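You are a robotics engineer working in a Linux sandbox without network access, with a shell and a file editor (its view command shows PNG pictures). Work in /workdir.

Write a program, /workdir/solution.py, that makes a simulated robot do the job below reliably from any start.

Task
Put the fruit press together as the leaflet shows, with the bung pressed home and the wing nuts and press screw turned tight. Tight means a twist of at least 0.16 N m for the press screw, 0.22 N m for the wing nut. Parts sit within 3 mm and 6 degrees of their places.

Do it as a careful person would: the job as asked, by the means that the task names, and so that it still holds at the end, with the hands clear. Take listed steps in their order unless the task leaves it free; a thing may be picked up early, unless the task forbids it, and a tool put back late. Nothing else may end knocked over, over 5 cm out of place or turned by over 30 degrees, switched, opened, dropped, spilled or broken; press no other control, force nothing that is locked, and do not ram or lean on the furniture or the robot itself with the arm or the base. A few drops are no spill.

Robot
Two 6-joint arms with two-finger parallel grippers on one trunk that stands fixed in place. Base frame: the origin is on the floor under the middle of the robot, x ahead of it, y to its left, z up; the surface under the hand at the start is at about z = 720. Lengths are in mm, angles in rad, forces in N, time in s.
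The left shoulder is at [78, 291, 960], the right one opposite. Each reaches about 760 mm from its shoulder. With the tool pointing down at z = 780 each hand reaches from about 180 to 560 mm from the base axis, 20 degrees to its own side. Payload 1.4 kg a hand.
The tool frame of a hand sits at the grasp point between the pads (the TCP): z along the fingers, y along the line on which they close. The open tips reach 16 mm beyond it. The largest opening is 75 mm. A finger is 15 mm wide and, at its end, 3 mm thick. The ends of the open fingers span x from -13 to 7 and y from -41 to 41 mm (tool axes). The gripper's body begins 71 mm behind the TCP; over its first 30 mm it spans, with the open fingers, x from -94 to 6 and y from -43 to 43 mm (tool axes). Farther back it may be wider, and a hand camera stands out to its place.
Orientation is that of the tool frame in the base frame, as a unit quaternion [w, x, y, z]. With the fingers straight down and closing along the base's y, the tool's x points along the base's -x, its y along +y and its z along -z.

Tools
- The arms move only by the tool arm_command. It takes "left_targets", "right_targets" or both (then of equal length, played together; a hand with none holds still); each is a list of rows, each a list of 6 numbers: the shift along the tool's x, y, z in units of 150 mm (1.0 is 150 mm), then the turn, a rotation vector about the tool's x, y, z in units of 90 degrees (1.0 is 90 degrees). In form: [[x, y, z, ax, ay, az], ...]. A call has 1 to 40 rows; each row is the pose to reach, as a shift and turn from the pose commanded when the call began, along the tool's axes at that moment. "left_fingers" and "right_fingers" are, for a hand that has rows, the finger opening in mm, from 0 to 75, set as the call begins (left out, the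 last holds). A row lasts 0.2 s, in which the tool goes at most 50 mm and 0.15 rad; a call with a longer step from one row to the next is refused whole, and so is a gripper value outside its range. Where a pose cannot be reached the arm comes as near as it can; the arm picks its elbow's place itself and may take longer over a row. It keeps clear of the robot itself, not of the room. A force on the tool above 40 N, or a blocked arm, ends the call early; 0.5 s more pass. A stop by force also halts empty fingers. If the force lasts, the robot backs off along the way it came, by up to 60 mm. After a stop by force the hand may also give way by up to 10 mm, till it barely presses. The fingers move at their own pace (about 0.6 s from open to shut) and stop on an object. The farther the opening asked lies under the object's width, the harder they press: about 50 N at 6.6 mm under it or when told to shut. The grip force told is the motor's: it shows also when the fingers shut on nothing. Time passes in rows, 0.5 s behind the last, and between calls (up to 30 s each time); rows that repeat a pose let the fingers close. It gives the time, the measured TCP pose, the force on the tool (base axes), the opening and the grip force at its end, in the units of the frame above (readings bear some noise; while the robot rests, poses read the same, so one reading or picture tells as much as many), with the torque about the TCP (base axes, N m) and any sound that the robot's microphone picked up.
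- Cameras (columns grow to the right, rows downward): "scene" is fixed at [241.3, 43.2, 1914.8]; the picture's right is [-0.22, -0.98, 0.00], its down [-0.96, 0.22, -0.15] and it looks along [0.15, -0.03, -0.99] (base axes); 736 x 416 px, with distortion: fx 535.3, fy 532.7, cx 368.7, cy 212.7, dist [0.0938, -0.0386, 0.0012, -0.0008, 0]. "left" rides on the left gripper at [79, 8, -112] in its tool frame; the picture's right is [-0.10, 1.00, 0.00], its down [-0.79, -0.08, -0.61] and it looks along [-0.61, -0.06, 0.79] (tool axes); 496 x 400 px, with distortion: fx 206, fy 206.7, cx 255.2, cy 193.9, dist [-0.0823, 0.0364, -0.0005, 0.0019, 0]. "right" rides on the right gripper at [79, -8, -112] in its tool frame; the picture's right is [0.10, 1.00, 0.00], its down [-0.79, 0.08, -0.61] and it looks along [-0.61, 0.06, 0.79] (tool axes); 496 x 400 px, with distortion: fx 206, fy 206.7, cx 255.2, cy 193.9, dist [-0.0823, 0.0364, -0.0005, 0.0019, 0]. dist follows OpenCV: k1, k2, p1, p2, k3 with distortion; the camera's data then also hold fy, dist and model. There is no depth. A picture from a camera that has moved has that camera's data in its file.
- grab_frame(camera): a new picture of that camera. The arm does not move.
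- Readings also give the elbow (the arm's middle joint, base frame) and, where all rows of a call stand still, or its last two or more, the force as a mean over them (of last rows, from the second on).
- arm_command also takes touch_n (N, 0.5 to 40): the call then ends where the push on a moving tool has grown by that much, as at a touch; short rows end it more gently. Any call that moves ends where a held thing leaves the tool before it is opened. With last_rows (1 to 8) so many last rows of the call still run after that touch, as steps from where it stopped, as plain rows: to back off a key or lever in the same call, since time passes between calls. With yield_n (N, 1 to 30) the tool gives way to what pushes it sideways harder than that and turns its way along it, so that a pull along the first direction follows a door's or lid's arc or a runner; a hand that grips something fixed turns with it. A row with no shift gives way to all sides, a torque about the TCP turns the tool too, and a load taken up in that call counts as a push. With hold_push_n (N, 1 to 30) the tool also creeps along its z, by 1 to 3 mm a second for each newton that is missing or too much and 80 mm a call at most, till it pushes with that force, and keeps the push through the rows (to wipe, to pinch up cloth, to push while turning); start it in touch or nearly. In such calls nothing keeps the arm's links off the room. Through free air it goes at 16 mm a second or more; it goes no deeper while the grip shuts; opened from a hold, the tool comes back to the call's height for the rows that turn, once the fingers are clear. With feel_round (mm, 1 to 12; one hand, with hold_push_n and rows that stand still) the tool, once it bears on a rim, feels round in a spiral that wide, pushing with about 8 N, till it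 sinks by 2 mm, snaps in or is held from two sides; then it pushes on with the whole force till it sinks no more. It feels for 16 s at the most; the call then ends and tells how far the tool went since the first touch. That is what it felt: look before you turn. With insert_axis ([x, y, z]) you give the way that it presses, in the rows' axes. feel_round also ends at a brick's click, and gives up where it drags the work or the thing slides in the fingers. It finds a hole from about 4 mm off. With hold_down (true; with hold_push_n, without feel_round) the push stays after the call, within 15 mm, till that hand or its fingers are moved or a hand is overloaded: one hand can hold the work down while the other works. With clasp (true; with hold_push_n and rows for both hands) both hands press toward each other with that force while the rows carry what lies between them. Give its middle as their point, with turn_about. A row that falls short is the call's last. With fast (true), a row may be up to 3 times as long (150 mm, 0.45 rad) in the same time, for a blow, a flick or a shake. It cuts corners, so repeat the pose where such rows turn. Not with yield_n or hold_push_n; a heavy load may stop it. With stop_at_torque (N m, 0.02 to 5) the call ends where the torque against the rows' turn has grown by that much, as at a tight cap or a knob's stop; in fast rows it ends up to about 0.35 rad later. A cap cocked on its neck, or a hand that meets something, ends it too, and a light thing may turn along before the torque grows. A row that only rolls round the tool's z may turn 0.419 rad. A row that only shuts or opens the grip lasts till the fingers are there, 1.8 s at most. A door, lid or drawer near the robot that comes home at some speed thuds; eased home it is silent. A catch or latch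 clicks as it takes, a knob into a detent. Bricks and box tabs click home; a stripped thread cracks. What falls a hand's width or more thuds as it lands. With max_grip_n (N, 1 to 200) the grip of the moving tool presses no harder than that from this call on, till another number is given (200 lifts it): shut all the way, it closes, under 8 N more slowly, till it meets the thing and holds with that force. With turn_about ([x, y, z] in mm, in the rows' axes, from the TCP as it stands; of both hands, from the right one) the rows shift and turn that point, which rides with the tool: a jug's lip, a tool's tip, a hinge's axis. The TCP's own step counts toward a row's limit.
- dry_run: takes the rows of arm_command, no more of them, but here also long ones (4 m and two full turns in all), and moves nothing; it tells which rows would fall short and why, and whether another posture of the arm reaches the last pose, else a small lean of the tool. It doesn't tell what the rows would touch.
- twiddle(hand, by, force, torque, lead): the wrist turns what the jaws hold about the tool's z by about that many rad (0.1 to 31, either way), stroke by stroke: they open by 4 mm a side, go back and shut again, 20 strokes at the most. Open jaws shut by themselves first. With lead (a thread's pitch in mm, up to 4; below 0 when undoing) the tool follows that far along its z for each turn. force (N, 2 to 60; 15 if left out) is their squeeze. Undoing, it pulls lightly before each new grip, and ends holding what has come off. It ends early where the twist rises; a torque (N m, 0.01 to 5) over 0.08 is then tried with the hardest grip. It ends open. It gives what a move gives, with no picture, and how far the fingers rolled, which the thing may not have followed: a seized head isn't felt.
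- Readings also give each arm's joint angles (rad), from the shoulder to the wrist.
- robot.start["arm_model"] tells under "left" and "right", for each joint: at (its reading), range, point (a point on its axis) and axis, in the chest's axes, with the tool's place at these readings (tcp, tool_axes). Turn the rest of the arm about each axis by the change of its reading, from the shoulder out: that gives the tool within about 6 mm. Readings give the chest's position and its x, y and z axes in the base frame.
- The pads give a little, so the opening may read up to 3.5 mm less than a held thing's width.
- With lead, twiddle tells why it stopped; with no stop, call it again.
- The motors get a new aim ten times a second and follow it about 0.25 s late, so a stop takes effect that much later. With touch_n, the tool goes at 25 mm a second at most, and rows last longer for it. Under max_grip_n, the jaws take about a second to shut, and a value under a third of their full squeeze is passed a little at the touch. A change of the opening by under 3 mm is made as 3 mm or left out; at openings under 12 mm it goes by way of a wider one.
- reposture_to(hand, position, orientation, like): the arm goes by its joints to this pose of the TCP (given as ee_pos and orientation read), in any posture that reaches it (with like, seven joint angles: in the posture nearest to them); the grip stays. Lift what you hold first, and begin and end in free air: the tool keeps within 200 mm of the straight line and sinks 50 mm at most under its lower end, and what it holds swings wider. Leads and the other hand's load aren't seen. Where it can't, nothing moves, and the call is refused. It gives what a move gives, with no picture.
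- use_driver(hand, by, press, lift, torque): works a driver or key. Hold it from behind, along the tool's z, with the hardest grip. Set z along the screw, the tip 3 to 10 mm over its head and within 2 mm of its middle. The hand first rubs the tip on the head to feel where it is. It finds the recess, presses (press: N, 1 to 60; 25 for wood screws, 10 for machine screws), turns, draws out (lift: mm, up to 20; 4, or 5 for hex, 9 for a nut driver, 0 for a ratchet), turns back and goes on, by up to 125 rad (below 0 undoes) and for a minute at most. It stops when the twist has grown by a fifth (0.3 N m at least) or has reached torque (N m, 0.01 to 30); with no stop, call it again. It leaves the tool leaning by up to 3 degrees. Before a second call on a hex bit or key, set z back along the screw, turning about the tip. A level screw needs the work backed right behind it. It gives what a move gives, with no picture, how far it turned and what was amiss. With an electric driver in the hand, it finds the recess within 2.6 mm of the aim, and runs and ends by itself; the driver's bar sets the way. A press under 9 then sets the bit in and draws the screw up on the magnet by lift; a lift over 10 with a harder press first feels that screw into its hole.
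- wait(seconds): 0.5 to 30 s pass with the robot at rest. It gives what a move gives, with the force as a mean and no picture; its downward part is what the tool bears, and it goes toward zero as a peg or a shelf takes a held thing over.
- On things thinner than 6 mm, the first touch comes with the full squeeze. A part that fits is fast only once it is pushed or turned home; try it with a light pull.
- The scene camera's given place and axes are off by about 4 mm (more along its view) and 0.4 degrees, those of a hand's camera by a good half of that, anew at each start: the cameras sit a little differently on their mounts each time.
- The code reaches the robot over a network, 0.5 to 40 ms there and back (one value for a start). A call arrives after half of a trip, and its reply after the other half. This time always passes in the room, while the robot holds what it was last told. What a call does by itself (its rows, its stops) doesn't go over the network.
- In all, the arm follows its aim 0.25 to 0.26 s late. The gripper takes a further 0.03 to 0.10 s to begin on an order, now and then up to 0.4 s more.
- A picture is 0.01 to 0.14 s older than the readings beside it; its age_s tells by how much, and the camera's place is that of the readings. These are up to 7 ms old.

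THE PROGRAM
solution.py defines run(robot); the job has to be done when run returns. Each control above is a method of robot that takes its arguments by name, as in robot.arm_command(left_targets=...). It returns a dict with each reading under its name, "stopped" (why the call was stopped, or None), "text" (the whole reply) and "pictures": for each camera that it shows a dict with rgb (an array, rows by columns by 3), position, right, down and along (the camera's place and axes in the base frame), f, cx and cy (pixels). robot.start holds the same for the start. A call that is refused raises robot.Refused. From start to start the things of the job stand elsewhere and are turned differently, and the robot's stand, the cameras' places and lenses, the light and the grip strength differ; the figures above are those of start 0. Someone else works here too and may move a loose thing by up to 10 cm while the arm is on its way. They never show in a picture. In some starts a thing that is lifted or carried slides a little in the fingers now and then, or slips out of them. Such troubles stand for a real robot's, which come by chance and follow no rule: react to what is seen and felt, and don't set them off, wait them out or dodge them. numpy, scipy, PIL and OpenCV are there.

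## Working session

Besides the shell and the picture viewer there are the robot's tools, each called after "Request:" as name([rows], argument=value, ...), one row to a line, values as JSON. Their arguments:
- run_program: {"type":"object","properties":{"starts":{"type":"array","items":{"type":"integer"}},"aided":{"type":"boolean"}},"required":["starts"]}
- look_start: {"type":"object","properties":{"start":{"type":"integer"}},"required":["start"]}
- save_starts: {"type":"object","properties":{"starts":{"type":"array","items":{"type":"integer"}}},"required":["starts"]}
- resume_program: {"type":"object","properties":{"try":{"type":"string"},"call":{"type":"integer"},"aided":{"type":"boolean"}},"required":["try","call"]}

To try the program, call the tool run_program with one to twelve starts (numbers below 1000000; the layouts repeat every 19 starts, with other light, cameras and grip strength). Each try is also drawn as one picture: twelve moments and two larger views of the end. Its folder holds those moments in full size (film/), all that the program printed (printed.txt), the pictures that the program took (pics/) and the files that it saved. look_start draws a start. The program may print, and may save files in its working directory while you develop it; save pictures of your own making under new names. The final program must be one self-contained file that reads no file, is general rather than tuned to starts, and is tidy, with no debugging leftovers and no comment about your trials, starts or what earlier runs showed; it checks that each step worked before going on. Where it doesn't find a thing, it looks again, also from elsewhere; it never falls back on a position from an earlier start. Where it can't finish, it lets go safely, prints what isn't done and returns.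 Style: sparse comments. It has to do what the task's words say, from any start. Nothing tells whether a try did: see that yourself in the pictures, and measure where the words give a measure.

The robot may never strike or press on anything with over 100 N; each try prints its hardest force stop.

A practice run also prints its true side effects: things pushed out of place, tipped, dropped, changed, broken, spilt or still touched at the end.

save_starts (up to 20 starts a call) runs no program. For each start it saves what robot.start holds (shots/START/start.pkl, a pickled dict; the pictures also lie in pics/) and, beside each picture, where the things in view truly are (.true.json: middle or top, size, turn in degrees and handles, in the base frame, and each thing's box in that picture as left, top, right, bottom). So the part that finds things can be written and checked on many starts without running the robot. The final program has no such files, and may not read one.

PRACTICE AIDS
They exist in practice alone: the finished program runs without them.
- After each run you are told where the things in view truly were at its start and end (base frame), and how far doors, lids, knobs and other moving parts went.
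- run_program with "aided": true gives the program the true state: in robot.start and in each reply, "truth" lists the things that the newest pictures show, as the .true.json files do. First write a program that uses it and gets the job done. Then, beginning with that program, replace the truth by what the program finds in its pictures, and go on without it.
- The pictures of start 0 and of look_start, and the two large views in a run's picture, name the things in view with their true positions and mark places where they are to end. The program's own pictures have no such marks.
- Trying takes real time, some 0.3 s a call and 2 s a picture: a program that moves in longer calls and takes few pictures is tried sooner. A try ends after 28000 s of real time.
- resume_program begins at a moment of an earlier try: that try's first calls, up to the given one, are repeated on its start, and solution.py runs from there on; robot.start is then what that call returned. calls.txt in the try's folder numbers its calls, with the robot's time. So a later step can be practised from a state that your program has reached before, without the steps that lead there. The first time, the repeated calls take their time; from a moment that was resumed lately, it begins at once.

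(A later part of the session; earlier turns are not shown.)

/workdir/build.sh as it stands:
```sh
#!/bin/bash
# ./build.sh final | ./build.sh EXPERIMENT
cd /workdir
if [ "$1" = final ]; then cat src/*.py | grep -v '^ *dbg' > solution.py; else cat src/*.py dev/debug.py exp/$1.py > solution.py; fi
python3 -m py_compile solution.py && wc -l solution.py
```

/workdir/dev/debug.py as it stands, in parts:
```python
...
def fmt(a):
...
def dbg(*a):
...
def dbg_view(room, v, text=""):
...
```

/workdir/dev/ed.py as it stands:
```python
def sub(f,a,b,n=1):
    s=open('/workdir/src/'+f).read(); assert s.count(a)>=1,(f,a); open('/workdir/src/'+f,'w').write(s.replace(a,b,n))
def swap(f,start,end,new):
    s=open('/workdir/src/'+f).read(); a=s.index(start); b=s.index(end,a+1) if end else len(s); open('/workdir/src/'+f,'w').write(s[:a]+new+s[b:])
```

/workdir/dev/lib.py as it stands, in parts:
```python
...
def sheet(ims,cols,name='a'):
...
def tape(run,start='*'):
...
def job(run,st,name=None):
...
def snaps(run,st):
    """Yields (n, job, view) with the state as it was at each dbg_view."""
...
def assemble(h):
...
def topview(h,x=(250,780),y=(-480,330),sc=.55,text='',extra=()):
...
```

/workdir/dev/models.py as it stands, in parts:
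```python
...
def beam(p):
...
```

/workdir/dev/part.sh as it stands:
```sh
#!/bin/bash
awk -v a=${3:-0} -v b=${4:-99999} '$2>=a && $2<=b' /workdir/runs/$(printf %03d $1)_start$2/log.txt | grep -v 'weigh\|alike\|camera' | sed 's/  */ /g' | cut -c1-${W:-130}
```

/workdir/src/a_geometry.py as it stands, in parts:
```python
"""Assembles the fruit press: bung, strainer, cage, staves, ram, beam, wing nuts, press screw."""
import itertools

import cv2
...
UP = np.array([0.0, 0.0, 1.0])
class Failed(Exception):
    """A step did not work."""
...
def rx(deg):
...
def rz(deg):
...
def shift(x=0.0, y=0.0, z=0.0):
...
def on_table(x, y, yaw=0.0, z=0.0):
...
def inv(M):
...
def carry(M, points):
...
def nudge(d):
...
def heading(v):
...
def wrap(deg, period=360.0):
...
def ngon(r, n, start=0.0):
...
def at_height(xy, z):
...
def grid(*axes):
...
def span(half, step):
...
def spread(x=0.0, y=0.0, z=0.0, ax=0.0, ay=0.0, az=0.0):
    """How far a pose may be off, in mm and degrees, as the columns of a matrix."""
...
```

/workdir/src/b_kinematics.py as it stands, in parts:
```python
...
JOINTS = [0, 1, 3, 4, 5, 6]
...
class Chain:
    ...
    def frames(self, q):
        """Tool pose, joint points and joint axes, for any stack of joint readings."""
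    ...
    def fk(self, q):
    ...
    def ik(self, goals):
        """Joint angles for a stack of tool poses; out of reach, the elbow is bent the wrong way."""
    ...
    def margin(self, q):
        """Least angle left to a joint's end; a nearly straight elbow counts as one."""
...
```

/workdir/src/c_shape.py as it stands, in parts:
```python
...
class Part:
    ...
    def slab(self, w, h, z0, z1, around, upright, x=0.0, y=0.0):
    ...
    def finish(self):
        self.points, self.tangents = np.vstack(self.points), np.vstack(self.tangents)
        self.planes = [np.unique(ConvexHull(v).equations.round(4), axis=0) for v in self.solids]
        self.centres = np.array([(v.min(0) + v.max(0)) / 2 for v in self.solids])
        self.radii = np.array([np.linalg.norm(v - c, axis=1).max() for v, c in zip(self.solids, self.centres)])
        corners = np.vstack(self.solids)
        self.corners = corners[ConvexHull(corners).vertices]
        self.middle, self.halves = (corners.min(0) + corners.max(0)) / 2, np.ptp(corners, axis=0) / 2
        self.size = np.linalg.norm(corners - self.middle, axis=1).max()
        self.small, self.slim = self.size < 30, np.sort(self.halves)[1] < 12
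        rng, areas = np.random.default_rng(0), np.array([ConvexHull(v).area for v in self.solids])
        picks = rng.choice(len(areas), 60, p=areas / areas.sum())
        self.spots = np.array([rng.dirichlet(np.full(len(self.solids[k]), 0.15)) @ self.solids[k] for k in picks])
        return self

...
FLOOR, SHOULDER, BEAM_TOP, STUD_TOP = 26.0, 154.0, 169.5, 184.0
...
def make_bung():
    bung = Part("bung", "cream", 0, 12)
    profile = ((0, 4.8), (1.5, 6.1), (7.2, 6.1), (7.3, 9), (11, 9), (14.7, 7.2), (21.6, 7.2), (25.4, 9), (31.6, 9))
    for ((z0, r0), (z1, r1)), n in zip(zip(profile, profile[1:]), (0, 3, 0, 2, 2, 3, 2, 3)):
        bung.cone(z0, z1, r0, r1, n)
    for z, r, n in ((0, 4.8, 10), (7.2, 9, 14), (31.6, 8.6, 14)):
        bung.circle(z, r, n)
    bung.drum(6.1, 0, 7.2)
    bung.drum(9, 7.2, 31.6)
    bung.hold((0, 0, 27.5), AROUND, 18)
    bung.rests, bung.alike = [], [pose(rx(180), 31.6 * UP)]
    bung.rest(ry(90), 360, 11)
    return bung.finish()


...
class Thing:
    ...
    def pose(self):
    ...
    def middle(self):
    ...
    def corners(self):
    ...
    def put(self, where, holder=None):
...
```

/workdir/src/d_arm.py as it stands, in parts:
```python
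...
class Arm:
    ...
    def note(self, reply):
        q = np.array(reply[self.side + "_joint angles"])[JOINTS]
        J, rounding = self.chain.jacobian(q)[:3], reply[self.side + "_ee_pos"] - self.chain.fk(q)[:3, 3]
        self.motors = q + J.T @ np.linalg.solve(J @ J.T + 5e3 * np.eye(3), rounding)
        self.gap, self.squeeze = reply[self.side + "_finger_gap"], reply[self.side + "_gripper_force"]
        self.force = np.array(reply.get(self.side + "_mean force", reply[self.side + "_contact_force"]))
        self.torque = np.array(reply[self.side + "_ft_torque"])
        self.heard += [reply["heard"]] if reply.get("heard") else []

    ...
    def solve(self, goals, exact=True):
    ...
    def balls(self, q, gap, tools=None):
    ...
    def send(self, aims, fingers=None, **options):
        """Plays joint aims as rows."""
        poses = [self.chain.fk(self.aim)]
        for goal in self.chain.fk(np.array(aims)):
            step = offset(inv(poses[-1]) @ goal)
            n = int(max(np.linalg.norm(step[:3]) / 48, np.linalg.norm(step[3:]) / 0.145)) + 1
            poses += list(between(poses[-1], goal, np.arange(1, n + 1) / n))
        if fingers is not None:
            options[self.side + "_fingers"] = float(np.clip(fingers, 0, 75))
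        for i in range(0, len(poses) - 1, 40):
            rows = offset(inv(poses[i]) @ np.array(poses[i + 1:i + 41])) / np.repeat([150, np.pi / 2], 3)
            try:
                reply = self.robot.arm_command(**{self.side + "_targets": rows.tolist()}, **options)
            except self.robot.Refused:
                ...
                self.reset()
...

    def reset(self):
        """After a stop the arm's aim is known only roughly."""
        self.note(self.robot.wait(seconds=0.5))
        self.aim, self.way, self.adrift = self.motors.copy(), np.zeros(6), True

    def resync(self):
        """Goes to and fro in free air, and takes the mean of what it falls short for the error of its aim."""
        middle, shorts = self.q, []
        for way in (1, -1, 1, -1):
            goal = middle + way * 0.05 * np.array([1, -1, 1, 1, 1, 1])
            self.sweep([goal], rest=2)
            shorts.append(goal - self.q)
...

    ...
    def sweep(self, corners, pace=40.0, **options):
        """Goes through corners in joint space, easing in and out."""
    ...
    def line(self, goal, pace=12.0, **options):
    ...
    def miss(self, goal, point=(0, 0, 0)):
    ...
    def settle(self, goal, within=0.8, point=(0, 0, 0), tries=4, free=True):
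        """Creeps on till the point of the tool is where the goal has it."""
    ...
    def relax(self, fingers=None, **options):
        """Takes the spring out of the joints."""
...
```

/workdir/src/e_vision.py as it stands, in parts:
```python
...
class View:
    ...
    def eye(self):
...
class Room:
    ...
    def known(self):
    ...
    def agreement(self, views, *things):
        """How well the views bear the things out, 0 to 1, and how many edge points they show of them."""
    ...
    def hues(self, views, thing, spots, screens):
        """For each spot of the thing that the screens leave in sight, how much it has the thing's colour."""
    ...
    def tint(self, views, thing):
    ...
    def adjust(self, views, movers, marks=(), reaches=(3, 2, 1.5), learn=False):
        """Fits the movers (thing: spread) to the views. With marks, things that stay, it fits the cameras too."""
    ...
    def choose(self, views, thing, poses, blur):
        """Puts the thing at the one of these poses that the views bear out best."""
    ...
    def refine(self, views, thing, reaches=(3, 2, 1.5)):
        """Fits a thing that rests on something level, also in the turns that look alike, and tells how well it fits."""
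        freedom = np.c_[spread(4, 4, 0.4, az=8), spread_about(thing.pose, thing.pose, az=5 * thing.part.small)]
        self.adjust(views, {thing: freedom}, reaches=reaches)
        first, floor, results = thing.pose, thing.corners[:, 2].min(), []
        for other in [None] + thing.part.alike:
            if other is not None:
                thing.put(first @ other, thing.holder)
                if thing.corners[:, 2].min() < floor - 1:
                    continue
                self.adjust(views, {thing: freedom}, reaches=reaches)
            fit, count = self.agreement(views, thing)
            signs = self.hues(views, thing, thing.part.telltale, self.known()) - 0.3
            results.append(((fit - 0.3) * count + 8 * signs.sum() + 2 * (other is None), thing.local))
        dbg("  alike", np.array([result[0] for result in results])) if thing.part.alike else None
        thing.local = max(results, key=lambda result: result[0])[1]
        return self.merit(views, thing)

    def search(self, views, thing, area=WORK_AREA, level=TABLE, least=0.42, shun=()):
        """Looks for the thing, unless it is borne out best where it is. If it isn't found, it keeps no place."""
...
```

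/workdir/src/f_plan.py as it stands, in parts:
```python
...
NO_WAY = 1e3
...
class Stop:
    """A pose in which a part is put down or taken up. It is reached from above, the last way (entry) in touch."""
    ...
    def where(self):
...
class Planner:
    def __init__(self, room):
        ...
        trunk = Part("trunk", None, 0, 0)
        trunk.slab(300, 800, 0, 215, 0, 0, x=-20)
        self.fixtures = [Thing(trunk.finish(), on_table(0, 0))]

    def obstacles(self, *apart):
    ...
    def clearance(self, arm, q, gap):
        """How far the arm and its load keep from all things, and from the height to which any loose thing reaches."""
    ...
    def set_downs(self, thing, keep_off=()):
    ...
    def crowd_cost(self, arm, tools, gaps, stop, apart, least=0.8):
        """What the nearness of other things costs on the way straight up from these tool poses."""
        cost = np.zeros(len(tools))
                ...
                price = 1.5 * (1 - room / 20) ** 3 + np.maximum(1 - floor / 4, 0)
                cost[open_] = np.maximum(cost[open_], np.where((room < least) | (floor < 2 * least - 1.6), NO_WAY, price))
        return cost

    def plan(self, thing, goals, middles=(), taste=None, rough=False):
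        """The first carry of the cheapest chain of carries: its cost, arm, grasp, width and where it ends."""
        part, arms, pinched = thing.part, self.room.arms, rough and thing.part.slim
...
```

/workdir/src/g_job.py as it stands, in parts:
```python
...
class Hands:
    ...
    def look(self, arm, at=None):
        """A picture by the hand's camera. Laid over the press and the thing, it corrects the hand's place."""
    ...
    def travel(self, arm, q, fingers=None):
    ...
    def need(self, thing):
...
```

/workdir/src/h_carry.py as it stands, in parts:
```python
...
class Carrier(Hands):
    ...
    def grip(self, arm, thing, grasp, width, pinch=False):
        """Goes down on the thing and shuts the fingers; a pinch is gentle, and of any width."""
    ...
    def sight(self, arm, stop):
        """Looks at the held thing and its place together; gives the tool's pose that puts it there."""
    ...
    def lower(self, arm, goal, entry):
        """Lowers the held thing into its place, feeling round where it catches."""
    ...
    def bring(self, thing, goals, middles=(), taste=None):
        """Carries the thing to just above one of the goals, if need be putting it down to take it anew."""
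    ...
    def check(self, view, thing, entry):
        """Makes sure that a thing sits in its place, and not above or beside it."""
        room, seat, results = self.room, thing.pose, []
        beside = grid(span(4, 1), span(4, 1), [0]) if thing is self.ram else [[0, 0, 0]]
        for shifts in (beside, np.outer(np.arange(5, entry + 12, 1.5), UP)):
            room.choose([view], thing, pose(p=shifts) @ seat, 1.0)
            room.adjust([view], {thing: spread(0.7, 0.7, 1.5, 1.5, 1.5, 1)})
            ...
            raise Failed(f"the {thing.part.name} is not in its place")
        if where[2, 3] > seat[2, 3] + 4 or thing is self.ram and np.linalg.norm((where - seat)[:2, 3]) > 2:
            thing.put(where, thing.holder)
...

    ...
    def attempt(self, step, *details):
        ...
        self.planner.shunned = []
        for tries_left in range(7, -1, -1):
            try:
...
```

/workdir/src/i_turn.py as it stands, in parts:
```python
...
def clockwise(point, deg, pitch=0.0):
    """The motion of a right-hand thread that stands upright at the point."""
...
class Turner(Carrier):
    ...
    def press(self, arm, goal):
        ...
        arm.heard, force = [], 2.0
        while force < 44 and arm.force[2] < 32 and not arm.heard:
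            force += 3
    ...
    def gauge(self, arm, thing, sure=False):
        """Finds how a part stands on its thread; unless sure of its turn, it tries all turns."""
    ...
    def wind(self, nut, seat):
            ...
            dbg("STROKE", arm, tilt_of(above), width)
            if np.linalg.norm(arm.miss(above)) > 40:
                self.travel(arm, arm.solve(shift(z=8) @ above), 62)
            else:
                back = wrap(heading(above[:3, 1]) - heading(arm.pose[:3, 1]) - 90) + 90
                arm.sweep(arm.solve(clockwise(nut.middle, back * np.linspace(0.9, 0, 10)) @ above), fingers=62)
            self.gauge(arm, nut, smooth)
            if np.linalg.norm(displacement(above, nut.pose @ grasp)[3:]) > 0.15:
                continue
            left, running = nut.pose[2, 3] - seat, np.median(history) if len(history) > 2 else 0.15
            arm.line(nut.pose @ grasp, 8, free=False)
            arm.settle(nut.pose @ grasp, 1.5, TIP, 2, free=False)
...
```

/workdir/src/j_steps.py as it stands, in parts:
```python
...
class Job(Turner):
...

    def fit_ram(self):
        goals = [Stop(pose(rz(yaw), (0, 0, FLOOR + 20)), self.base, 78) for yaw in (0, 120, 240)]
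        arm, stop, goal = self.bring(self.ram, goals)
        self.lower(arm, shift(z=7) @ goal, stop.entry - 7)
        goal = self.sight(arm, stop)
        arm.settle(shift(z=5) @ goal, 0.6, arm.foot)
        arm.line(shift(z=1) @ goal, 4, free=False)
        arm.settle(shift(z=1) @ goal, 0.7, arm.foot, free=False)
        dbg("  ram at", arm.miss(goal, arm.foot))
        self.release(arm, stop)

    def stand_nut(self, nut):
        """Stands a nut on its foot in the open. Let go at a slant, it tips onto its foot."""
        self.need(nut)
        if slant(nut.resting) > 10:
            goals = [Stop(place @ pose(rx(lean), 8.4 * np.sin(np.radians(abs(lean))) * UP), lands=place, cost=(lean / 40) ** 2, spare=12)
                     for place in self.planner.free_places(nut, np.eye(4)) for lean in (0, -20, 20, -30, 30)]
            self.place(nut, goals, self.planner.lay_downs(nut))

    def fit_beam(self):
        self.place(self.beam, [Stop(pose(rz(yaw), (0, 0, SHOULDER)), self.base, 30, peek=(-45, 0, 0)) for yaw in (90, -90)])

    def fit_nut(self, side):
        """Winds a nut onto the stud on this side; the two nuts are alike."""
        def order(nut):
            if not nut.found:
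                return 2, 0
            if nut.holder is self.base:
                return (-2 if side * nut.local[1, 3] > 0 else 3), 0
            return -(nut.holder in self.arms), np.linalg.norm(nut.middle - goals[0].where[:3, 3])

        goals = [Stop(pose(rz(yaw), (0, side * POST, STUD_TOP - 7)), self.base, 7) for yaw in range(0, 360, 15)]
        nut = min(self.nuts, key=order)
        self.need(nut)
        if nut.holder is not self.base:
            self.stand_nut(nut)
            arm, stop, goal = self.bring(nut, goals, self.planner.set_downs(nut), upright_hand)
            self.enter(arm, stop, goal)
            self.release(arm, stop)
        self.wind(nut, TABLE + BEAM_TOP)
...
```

```bash
cd /workdir && W=150 dev/part.sh 45 9 322 386 | grep "spot\|plan\|FAIL\|FIND \|gap"; grep alike runs/045_start9/log.txt | awk '$2>=376 && $2<=386' | cut -c1-100; cd dev; python3 - <<'E'
from lib import *
ims=[]
for s in (8,):
    h=job(45,s,'s15'); print([fmt(n) for n in h.nuts], fmt(h.base), fmt(h.rack),fmt(h.beam)); ims.append(topview(h,text=s,sc=.7))
sheet(ims,1)
for run,st,side,k,row in ((45,4,'right',265,4),(45,12,'right',113,1),(45,12,'right',112,1)):
    T=tape(run,st); h=job(run,st); arm=getattr(h,side); ch=arm.chain; C=ch.fk(np.array(T[0][2][side+'_joint angles'])[JOINTS])
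    for i,(n,a,r) in enumerate(T[:k+1]):
        if n=='arm_command' and side+'_targets' in a:
            P=C@nudge(np.array(a[side+'_targets'])*np.repeat([150,np.pi/2],3)); C=P[-1]
    for M in P[max(row-2,0):row]:
        q=ch.ik(M); B=arm.balls(q,40,M); B=B[np.argsort(B[:,0]-B[:,3])]; 
        print(k,q.round(2),M[:3,3].round(), 'joints',ch.frames(q)[1][2:].round().tolist(), 'cam',carry(M@arm.lens,[0,0,0]).round())
E
```

```text
189/41 322 plan wing nut 5.45 carries 1 right tilts (hd -7 tilt 15) (hd 128 tilt 15) width 33.65 to [309.6 151.5 728.4 yaw 81.8 slant 90.1]
192/42 333 spot wing nut[552.3 -166.7 728.5 yaw -52.9 slant 90.2] 0.63 84 0.77
192/42 333 FAILED the wing nut lies otherwise
192/42 333 plan wing nut 5.29 carries 1 right tilts (hd -7 tilt 15) (hd 128 tilt 15) width 33.45 to [309.6 151.4 728.4 yaw 82.1 slant 90.2]
194/43 336 spot wing nut[552.5 -167.0 728.5 yaw -53.2 slant 90.2] 0.63 91 0.79
196/44 338 spot wing nut[551.8 -166.5 728.4 yaw -52.7 slant 90.2] 0.77 84 0.54
204/44 349 gap 15.00 33.45 [-0.64 -3.96 3.58]
215/46 377 FIND wing nut[311.7 156.7 728.5 yaw 98.9 slant 90.2]
215/46 377 plan wing nut 3.76 carries 1 left tilts (hd 9 tilt -20) (hd -76 tilt 51) width 39.60 to [340.0 130.0 722.9 yaw 0.0 slant 20.0]
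217/47 382 spot wing nut[309.5 156.8 728.5 yaw 101.8 slant 90.1] 0.74 88 0.13
217/47 382 FAILED the wing nut lies otherwise
217/47 382 plan wing nut 3.41 carries 1 left tilts (hd 12 tilt -20) (hd -90 tilt 50) width 40.00 to [340.0 130.0 722.9 yaw 0.0 slant 20.0]
219/48 384 spot wing nut[309.5 157.6 728.5 yaw 99.9 slant 90.1] 0.75 79 0.17
219/48 384 FAILED the wing nut lies otherwise
219/48 384 plan wing nut 3.98 carries 1 left tilts (hd 10 tilt -20) (hd -76 tilt 51) width 39.60 to [340.0 130.0 722.9 yaw 0.0 slant 20.0]
221/49 385 spot wing nut[309.7 156.6 728.5 yaw 102.0 slant 90.1] 0.73 86 0.07
221/49 385 FAILED the wing nut lies otherwise
221/49 385 plan wing nut 3.51 carries 1 left tilts (hd 12 tilt -20) (hd -90 tilt 50) width 40.00 to [340.0 130.0 722.9 yaw 0.0 slant 20.0]
215/46 377   alike [35.49 33.7  25.43]
215/46 377   alike [  4.03 -12.72  -8.1   -1.39 -11.61]
215/46 377   alike [36.73 35.07 25.3 ]
215/46 377   alike [36.61 35.04 25.24]
215/46 377   alike [36.11 34.97 25.54]
217/47 382   alike [38.3  38.48 32.97]
219/48 384   alike [34.05 35.57 32.56]
221/49 385   alike [35.45 36.74 34.71]
['wing nut[519.5 -17.7 728.5 yaw -34.0 slant 89.1]', 'wing nut[319.6 -103.0 728.6 yaw -83.1 slant 90.0]'] base[487.8 109.5 720.4 yaw 0.0 slant 0.0] rack[533.1 -145.8 720.3 yaw 0.0 slant 0.0] cross beam[329.6 114.2 720.1 yaw 92.9 slant 0.0]
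265 [ 0.68 -0.06  2.62 -0.03  2.02  0.48] [ 317. -160.  837.] joints [[64.0, -297.0, 1224.0], [206.0, -181.0, 1051.0], [264.0, -134.0, 1012.0], [262.0, -155.0, 963.0]] cam [ 183. -172.  868.]
265 [ 0.68 -0.01  2.64 -0.09  2.02  0.48] [ 318. -160.  825.] joints [[74.0, -288.0, 1224.0], [208.0, -181.0, 1039.0], [266.0, -134.0, 1000.0], [264.0, -155.0, 952.0]] cam [ 184. -172.  856.]
113 [0.84 0.92 1.97 0.46 1.86 0.67] [ 254. -115.  670.] joints [[213.0, -129.0, 1121.0], [292.0, -39.0, 899.0], [308.0, -22.0, 819.0], [286.0, -62.0, 793.0]] cam [ 168. -101.  777.]
112 [0.84 0.9  1.96 0.43 1.88 0.66] [ 265. -106.  672.] joints [[211.0, -131.0, 1124.0], [294.0, -37.0, 905.0], [313.0, -17.0, 826.0], [291.0, -57.0, 798.0]] cam [175. -95. 776.]
```

View /workdir/tmp/a.png

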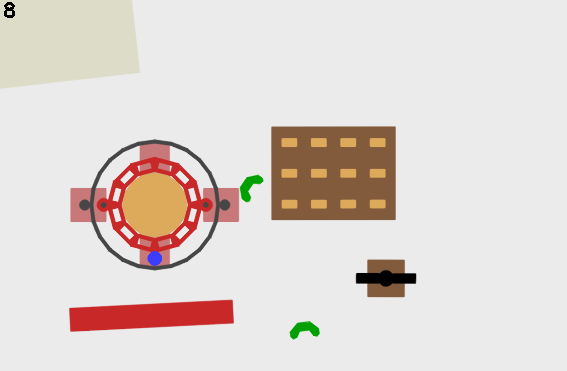

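```bash
cd /workdir && dev/part.sh 45 12 100 150 | grep "spot\|in hand\|gap\|FIND \|plan"; python3 - <<'E'
import cv2,numpy as np
ims=[]
for n in (20,22,23,24,25,26,27):
    a=cv2.imread(f'/workdir/runs/045_start12/o{n:03d}.jpg')[520:1000,560:1000].copy(); cv2.putText(a,str(n),(5,40),0,1.3,(0,255,255),2); ims.append(cv2.resize(a,None,fx=.62,fy=.62,interpolation=cv2.INTER_AREA))
ims.append(ims[0]*0)
cv2.imwrite('/workdir/tmp/a.png',np.vstack([np.hstack(ims[:4]),np.hstack(ims[4:])]))
E
```

```text
48/17 101 FIND bung[?]
52/19 106 FIND bung[323.2 -172.4 729.0 yaw 39.9 slant 90.0]
52/19 106 plan bung 3.61 carries 1 right tilts (hd 131 tilt -25) (hd 0 tilt 65) width 18 to [417.0 13.1 738.9 yaw 0.1 slant 0.0]
54/20 114 spot bung[298.7 -146.6 729.0 yaw -136.3 slant 90.0] 0.37 52 0.79
54/20 114 plan bung 6.06 carries 2 right tilts (hd -46 tilt -0) (hd 90 tilt -0) width 18 to [320.0 -205.8 729.0 yaw 90.0 slant 90.
56/21 121 spot bung[300.6 -146.6 728.9 yaw -139.3 slant 90.0] 0.48 58 0.58
58/22 124 spot bung[300.5 -147.4 728.9 yaw -142.8 slant 90.0] 0.48 58 0.74
63/22 130 gap 15.90 18 [-0.27 0.86 3.13]
66/23 137 in hand [ 0.69 -0.18 0.74 0.03 -1.22 -0.14] 0.37 0.36 46
72/23 148 plan bung 3.56 carries 1 right tilts (hd 90 tilt -25) (hd 0 tilt 65) width 18 to [417.0 13.1 738.9 yaw 0.1 slant 0.0]
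74/24 150 spot bung[319.0 -210.3 729.0 yaw 0.4 slant 90.0] 0.46 55 0.59
```

View /workdir/tmp/a.png

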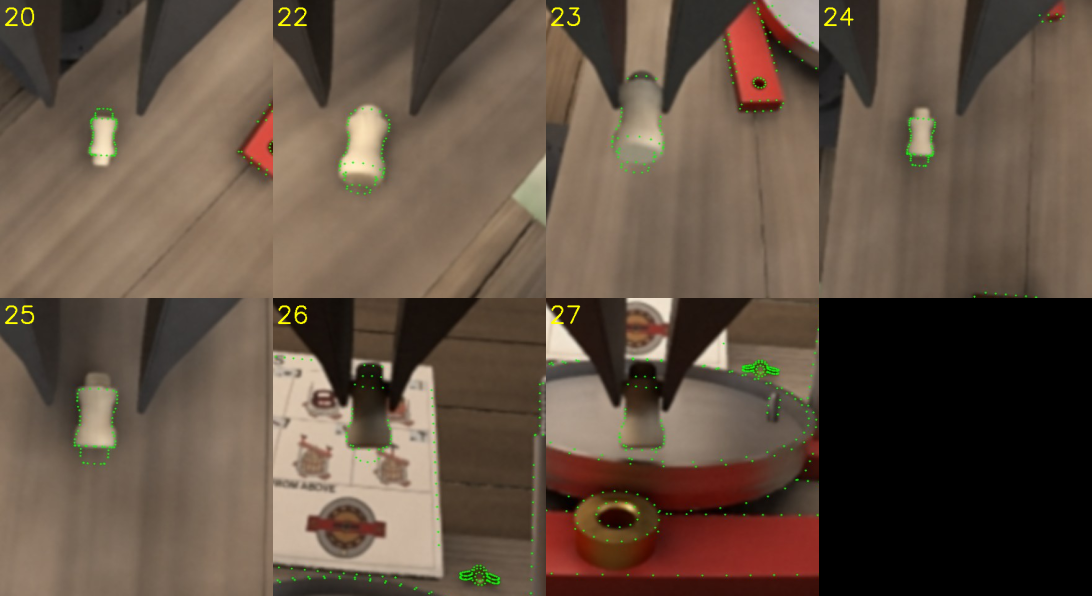

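```bash
cd /workdir && cat dev/snaps.py; cat > tmp/e.py <<'E'
from ed import *
sub('c_shape.py','bung.rests, bung.alike = [], [pose(rx(180), 31.6 * UP)]','''bung.rests, bung.alike = [], [pose(rx(180), z * UP) for z in (31.6, 38.8)] + [shift(z=-7.2), shift(z=7.2)]
    bung.telltale = at_height(ngon(6.5, 8), 3.5)''')
E
PYTHONPATH=dev python3 tmp/e.py; cd dev; cat > t34.py <<'E'
from lib import *
run,st=int(sys.argv[1]),int(sys.argv[2])
for n,h,v in snaps(run,st):
    b=h.bung
    if n>int(sys.argv[3]): break
    if b.found and b.holder is None and h.room.agreement([v],b)[1]>20:
        f0=h.room.agreement([v],b)[0]; p=fmt(b); m=h.room.refine([v],b); print(n,p,'%.2f'%f0,'->',fmt(b),'%.2f'%h.room.agreement([v],b)[0])
E
python3 t34.py 45 12 26 2>&1 | cut -c1-170
```

```text
# snaps.py RUN START : pickles (view, state) for every dbg_view of a run -> tmp/vRUN_START.pkl
from lib import *
run,st=sys.argv[1:3]; until=int(sys.argv[3]) if len(sys.argv)>3 else 1e9
out=[]
def hook(G,room,v):
    th=room.things; ref=lambda x: None if x is None else x.side if isinstance(x,G['Arm']) else th.index(x)
    out.append(dict(n=DEV['n'],side=v.mount.side,view={k:a for k,a in vars(v).items() if k not in('mount','maps','root','rgb')},rgb=v.rgb.astype(np.float16),
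        things=[(t.local,ref(t.holder)) for t in th],arms=[{k:(ref(a_) if k=='cargo' else a_) for k,a_ in vars(a).items() if k not in('robot','chain')} for a in room.arms]))
    out[-1]=pickle.loads(pickle.dumps(out[-1]))
replay(run,st,until,hook); pickle.dump(out,open(f'/workdir/tmp/v{run}_{st}.pkl','wb'))
0/0 0   alike [24.35  0.71  6.69 -8.55 12.44]
12 bung[737.0 -231.1 729.0 yaw 134.2 slant 90.0] 0.69 -> bung[737.1 -231.1 729.0 yaw 134.0 slant 90.0] 0.69
0/0 0   alike [  6.48 -14.8  -18.45   4.17   7.35]
13 bung[738.7 -228.1 729.1 yaw 135.2 slant 90.0] 0.44 -> bung[734.7 -232.3 729.2 yaw 134.6 slant 90.0] 0.52
0/0 0   alike [-17.84 -15.72 -16.46 -19.13 -10.41]
17 bung[314.6 -361.0 729.0 yaw 164.2 slant 90.0] 0.05 -> bung[311.4 -368.5 729.0 yaw 165.2 slant 90.0] 0.27
0/0 0   alike [ 32.57  22.66  -3.17 -18.21  10.81]
19 bung[324.1 -174.2 729.0 yaw 38.7 slant 90.0] 0.40 -> bung[323.2 -172.4 729.0 yaw 39.5 slant 90.0] 0.71
0/0 0   alike [ 32.56  26.73  -3.99 -21.38  20.17]
19 bung[323.2 -172.4 729.0 yaw 39.9 slant 90.0] 0.28 -> bung[324.1 -174.1 729.0 yaw -139.2 slant 90.0] 0.68
0/0 0   alike [ -3.62  17.78  23.16 -23.16  23.52]
20 bung[298.7 -146.6 729.0 yaw -136.3 slant 90.0] 0.37 -> bung[302.0 -151.9 729.0 yaw -133.3 slant 90.0] 0.41
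0/0 0   alike [  6.89  20.17  19.81 -11.8   25.52]
21 bung[300.6 -146.6 728.9 yaw -139.3 slant 90.0] 0.48 -> bung[306.3 -150.3 728.9 yaw 49.7 slant 90.0] 0.35
0/0 0   alike [  4.92  17.    -6.26 -20.38  13.46]
22 bung[300.5 -147.4 728.9 yaw -142.8 slant 90.0] 0.48 -> bung[320.8 -172.8 728.8 yaw -141.5 slant 90.0] 0.27
0/0 0   alike [ -1.27  10.8   12.64 -21.57  18.16]
24 bung[319.0 -210.3 729.0 yaw 0.4 slant 90.0] 0.46 -> bung[317.4 -203.4 729.0 yaw 179.8 slant 90.0] 0.40
0/0 0   alike [ -3.14  -2.25   9.45 -19.93  19.3 ]
25 bung[319.0 -210.3 729.0 yaw 2.5 slant 90.0] 0.42 -> bung[318.5 -203.3 729.0 yaw 2.7 slant 90.0] 0.35
```

```bash
cd /workdir && cat > tmp/e.py <<'E'
from ed import *
sub('c_shape.py','''
    bung.telltale = at_height(ngon(6.5, 8), 3.5)''','')
sub('e_vision.py','''            results.append(((fit - 0.3) * count + 8 * signs.sum() + 2 * (other is None), thing.local))''','''            score = (fit - 0.3) * count + 8 * signs.sum() + 30 * self.tint(views, thing)
            results.append((score + 3 * (other is None), thing.local))''')
E
PYTHONPATH=dev python3 tmp/e.py; cd dev; python3 t34.py 45 12 26 2>&1 | cut -c1-170; cd ..;  grep "alike\|camera" runs/045_start12/log.txt | awk '$2>=106 && $2<=125' | cut -c1-150
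```

```text
0/0 0   alike [39.61 28.21 34.59 25.83 25.95]
12 bung[737.0 -231.1 729.0 yaw 134.2 slant 90.0] 0.69 -> bung[737.1 -231.1 729.0 yaw 134.0 slant 90.0] 0.69
0/0 0   alike [7.69 4.37 0.81 4.81 7.4 ]
13 bung[738.7 -228.1 729.1 yaw 135.2 slant 90.0] 0.44 -> bung[738.6 -228.2 729.1 yaw 134.7 slant 90.0] 0.44
0/0 0   alike [-6.13 -4.25 -5.02 -7.8   0.59]
17 bung[314.6 -361.0 729.0 yaw 164.2 slant 90.0] 0.05 -> bung[311.4 -368.5 729.0 yaw 165.2 slant 90.0] 0.27
0/0 0   alike [50.93 26.1  29.99 13.   19.72]
19 bung[324.1 -174.2 729.0 yaw 38.7 slant 90.0] 0.40 -> bung[323.2 -172.4 729.0 yaw 39.5 slant 90.0] 0.71
0/0 0   alike [48.79 26.85 27.95 11.66 24.18]
19 bung[323.2 -172.4 729.0 yaw 39.9 slant 90.0] 0.28 -> bung[324.1 -174.1 729.0 yaw -139.2 slant 90.0] 0.68
0/0 0   alike [32.83 18.5  43.22  4.38 32.17]
20 bung[298.7 -146.6 729.0 yaw -136.3 slant 90.0] 0.37 -> bung[325.0 -174.6 729.0 yaw -136.3 slant 90.0] 0.57
0/0 0   alike [31.23 15.04 31.11 12.77 22.34]
21 bung[300.6 -146.6 728.9 yaw -139.3 slant 90.0] 0.48 -> bung[300.6 -146.6 728.9 yaw -139.8 slant 90.0] 0.49
0/0 0   alike [34.94 20.57 30.01  6.12 15.72]
22 bung[300.5 -147.4 728.9 yaw -142.8 slant 90.0] 0.48 -> bung[300.6 -147.6 728.8 yaw -143.1 slant 90.0] 0.47
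0/0 0   alike [29.36 19.78 37.59  2.17 26.27]
24 bung[319.0 -210.3 729.0 yaw 0.4 slant 90.0] 0.46 -> bung[318.3 -171.4 729.0 yaw 1.0 slant 90.0] 0.60
0/0 0   alike [25.41  9.84 37.66  2.22 19.16]
25 bung[319.0 -210.3 729.0 yaw 2.5 slant 90.0] 0.42 -> bung[317.0 -171.5 729.1 yaw 2.9 slant 90.0] 0.68
52/19 106   alike [23.58  0.59]
54/20 114   camera [0.11 1.21 1.08] [ 0.11 -0.03  0.02] 129.06 106.88 bung[323.3 -170.4 729.0 yaw 44.5 slant 90.0]
54/20 114   alike [1.6  3.39]
56/21 121   camera [ 0.21 -0.82  0.29] [ 0.03  0.   -0.01] 148.86 135.51 bung[300.3 -146.6 729.0 yaw -138.9 slant 90.0]
56/21 121   alike [12.47  0.92]
58/22 124   camera [-0.97 -1.14 -0.05] [ 0.01  0.07 -0.  ] 79.09 69.10 bung[300.1 -147.1 728.9 yaw -140.8 slant 90.0]
58/22 124   alike [12.44 -2.71]
```

```bash
cd /workdir && cat > tmp/e.py <<'E'
from ed import *
sub('c_shape.py','[pose(rx(180), z * UP) for z in (31.6, 38.8)] + [shift(z=-7.2), shift(z=7.2)]','[pose(rx(180), z * UP) for z in (31.6, 38.8)]')
swap('e_vision.py','        self.adjust(views, {thing: freedom}, reaches=reaches)\n        first, floor','        dbg("  alike"','''        self.adjust(views, {thing: freedom}, reaches=reaches)
        first, floor, results = thing.pose, thing.corners[:, 2].min(), []
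        shifts = pose(p=at_height(grid(span(5, 1), span(5, 1)), 0))
        for other in [None] + [np.eye(4)] * thing.part.small + thing.part.alike:
            if other is not None:
                thing.put(first @ other, thing.holder)
                if thing.corners[:, 2].min() < floor - 1:
                    continue
                if thing.part.small:
                    self.choose(views, thing, shifts @ thing.pose, 1.0)
                self.adjust(views, {thing: freedom}, reaches=reaches)
            fit, count = self.agreement(views, thing)
            signs = self.hues(views, thing, thing.part.telltale, self.known()) - 0.3
            stays = other is None or np.trace(other) > 3.99
            results.append(((fit - 0.3) * count + 8 * signs.sum() + 30 * self.tint(views, thing) + 5 * stays, thing.local))
''')
sub('c_shape.py','self.small, self.slim = self.size < 30, np.sort(self.halves)[1] < 12','self.small, self.slim = bool(self.size < 30), np.sort(self.halves)[1] < 12')
# trunk, camera view
sub('f_plan.py','trunk.slab(300, 800, 0, 215, 0, 0, x=-20)','trunk.slab(300, 800, 0, 215, 0, 0, x=12)')
sub('f_plan.py','''                cost[open_] = np.maximum(cost[open_], np.where((room < least) | (floor < 2 * least - 1.6), NO_WAY, price))
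        return cost
''','''                cost[open_] = np.maximum(cost[open_], np.where((room < least) | (floor < 2 * least - 1.6), NO_WAY, price))
        ahead = carry(shift(z=25) @ tools @ arm.lens, [[0, 0, 30]])
        view = self.room.clearance(np.dstack([ahead, 0 * ahead[..., 0]]), self.obstacles(*apart), 45, floor=False)
        return cost + 1.5 * (1 - view / 45)
''')
sub('f_plan.py','What the nearness of other things costs on the way straight up from these tool poses.','What the nearness of other things costs on the way straight up from these tool poses, and for the view.')
# reset
swap('d_arm.py','    def reset(self):','    def resync(','''    def reset(self):
        """After a stop, tells the arm to stay where it is. Its aim is then known roughly."""
        self.note(self.robot.wait(seconds=0.5))
        self.aim, self.way, self.adrift = self.motors.copy(), np.zeros(6), True
        here = self.chain.fk(self.aim)
        with contextlib.suppress(self.robot.Refused):
            self.note(self.robot.reposture_to(
                hand=self.side, position=here[:3, 3].tolist(), like=np.insert(self.aim, 2, 0).tolist(),
                orientation=np.roll(Rotation.from_matrix(here[:3, :3]).as_quat(), 1).tolist()))

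''')
sub('a_geometry.py','import itertools\n','import contextlib\nimport itertools\n')
# press
sub('i_turn.py','while force < 44 and arm.force[2] < 32 and not arm.heard:','while force < 41 and arm.force[2] < 32 and arm.miss(goal, arm.foot)[2] < 7 and not arm.heard:')
# wind: way back
swap('i_turn.py','            if np.linalg.norm(arm.miss(above)) > 40:','            self.gauge(arm, nut, smooth)','''            back = wrap(heading(above[:3, 1]) - heading(arm.pose[:3, 1]) - 90) + 90
            path = arm.solve(clockwise(nut.middle, back * np.linspace(0.9, 0, 10)) @ above)
            if np.linalg.norm(arm.miss(above)) < 40 and arm.chain.margin(path).min() > 0.04 and np.abs(path[0] - arm.q).max() < 0.8:
                arm.sweep(path, fingers=62)
            else:
                self.travel(arm, arm.solve(shift(z=8) @ above), 62)
''')
# ram
swap('j_steps.py','    def fit_ram(','    def stand_nut(','''    def fit_ram(self):
        """Lowers the ram into the basket. It has play there, and is shifted till it stands in the middle."""
        ram, goals = self.ram, [Stop(pose(rz(yaw), (0, 0, FLOOR + 20)), self.base, 78) for yaw in (0, 120, 240)]
        self.need(ram)
        if ram.holder is self.base:
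            plan = self.planner.plan(ram, goals)
            if plan is None:
                raise Failed("no way to take the press ram")
            _, arm, grasp, width, stop = plan
            self.grip(arm, ram, grasp, width)
        else:
            arm, stop, goal = self.bring(ram, goals)
            self.lower(arm, shift(z=7) @ goal, stop.entry - 7)
        goal = self.sight(arm, stop)
        for tries_left in range(4, -1, -1):
            arm.settle(shift(z=4) @ goal, 0.6, arm.foot)
            arm.line(goal, 4, free=False)
            arm.settle(goal, 0.7, arm.foot, 2, free=False)
            arm.relax(arm.held_gap + 12)
            arm.cargo, error = None, (ram.pose - stop.where)[:3, 3] * [1, 1, 0]
            ram.put(pose(p=error) @ stop.where)
            view = self.look(arm, self.base)
            self.room.choose([view], ram, pose(p=grid(span(4, 1), span(4, 1), [0])) @ stop.where, 1.0)
            self.room.adjust([view], {ram: spread(2, 2, 0.3)})
            ram.put(ram.pose, self.base)
            dbg("  ram at", error, (ram.pose - stop.where)[:3, 3], *self.room.agreement([view], ram))
            dbg_view(self.room, view)
            if np.linalg.norm((ram.pose - stop.where)[:2, 3]) < (1.3 if tries_left > 1 else 2) or not tries_left:
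                break
            arm.relax(0)
            ram.put(ram.pose, arm)
            arm.cargo, goal = ram, stop.where @ inv(ram.local)
        arm.line(shift(z=35) @ arm.pose, 8, free=False)
        self.check(self.look(arm, self.base), ram, stop.entry)
        arm.line(shift(z=55) @ arm.pose, 20, free=False)
        if np.linalg.norm((ram.pose - stop.where)[:2, 3]) > 2.5:
            raise Failed("the press ram is off centre")

''')
swap('h_carry.py','        beside = grid(span(4, 1)','            room.choose([view], thing, pose(p=shifts)','''        for shifts in ([[0, 0, 0]], np.outer(np.arange(5, entry + 12, 1.5), UP)):
''')
sub('h_carry.py',' or thing is self.ram and np.linalg.norm((where - seat)[:2, 3]) > 2:',':')
sub('h_carry.py','range(7, -1, -1)','range(9, -1, -1)')
E
PYTHONPATH=dev python3 tmp/e.py; cd dev; python3 t34.py 45 12 26 2>&1 | cut -c1-170; python3 - <<'E'
from lib import *
for s in (8,):
    h=job(45,s,'s15'); assemble(h); h.beam.put(on_table(329.6,114.2,92.9))
    for n in h.nuts: print(fmt(n), h.planner.plan(n,h.planner.set_downs(n),rough=True) is not None)
E
```

```text
0/0 0   alike [41.61 40.56 35.81 35.88]
12 bung[737.0 -231.1 729.0 yaw 134.2 slant 90.0] 0.69 -> bung[737.1 -231.1 729.0 yaw 134.0 slant 90.0] 0.69
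0/0 0   alike [ 9.69 11.51 -3.39 -2.5 ]
13 bung[738.7 -228.1 729.1 yaw 135.2 slant 90.0] 0.44 -> bung[735.2 -232.2 729.1 yaw 134.5 slant 90.0] 0.50
0/0 0   alike [-4.13  3.77  0.68 -2.93]
17 bung[314.6 -361.0 729.0 yaw 164.2 slant 90.0] 0.05 -> bung[310.2 -359.0 729.0 yaw 166.0 slant 90.0] 0.22
0/0 0   alike [52.93 52.9  29.9  31.31]
19 bung[324.1 -174.2 729.0 yaw 38.7 slant 90.0] 0.40 -> bung[323.2 -172.4 729.0 yaw 39.5 slant 90.0] 0.71
0/0 0   alike [50.79 49.03 28.41 27.95]
19 bung[323.2 -172.4 729.0 yaw 39.9 slant 90.0] 0.28 -> bung[324.1 -174.1 729.0 yaw -139.2 slant 90.0] 0.68
0/0 0   alike [34.83 35.12 43.28 43.22]
20 bung[298.7 -146.6 729.0 yaw -136.3 slant 90.0] 0.37 -> bung[325.0 -174.6 729.0 yaw -136.3 slant 90.0] 0.57
0/0 0   alike [33.23 22.18 36.81 37.85]
21 bung[300.6 -146.6 728.9 yaw -139.3 slant 90.0] 0.48 -> bung[324.3 -174.1 728.9 yaw -139.4 slant 90.0] 0.62
0/0 0   alike [36.94 35.76 45.46 45.82]
22 bung[300.5 -147.4 728.9 yaw -142.8 slant 90.0] 0.48 -> bung[323.9 -174.9 728.7 yaw -140.8 slant 90.0] 0.67
0/0 0   alike [31.36 31.16 38.66 37.59]
24 bung[319.0 -210.3 729.0 yaw 0.4 slant 90.0] 0.46 -> bung[318.3 -171.5 729.0 yaw 1.0 slant 90.0] 0.62
0/0 0   alike [27.41 27.45 10.93 37.66]
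25 bung[319.0 -210.3 729.0 yaw 2.5 slant 90.0] 0.42 -> bung[317.0 -171.5 729.1 yaw 2.9 slant 90.0] 0.68
168/39 304 plan wing nut 4.68 carries 1 right tilts (hd 98 tilt 40) (hd -37 tilt 40) width 34.61 to [382.0 -60.3 728.4 yaw -169.0 slant 89.1]
wing nut[519.5 -17.7 728.5 yaw -34.0 slant 89.1] True
168/39 304 plan wing nut 2.00 carries 1 right tilts (hd 98 tilt 0) (hd 98 tilt 0) width 21.26 to [330.4 -88.7 728.4 yaw -83.1 slant 90.0]
wing nut[319.6 -103.0 728.6 yaw -83.1 slant 90.0] True
```

```bash
cd /workdir && ./build.sh e1
```

```text
2573 solution.py
```

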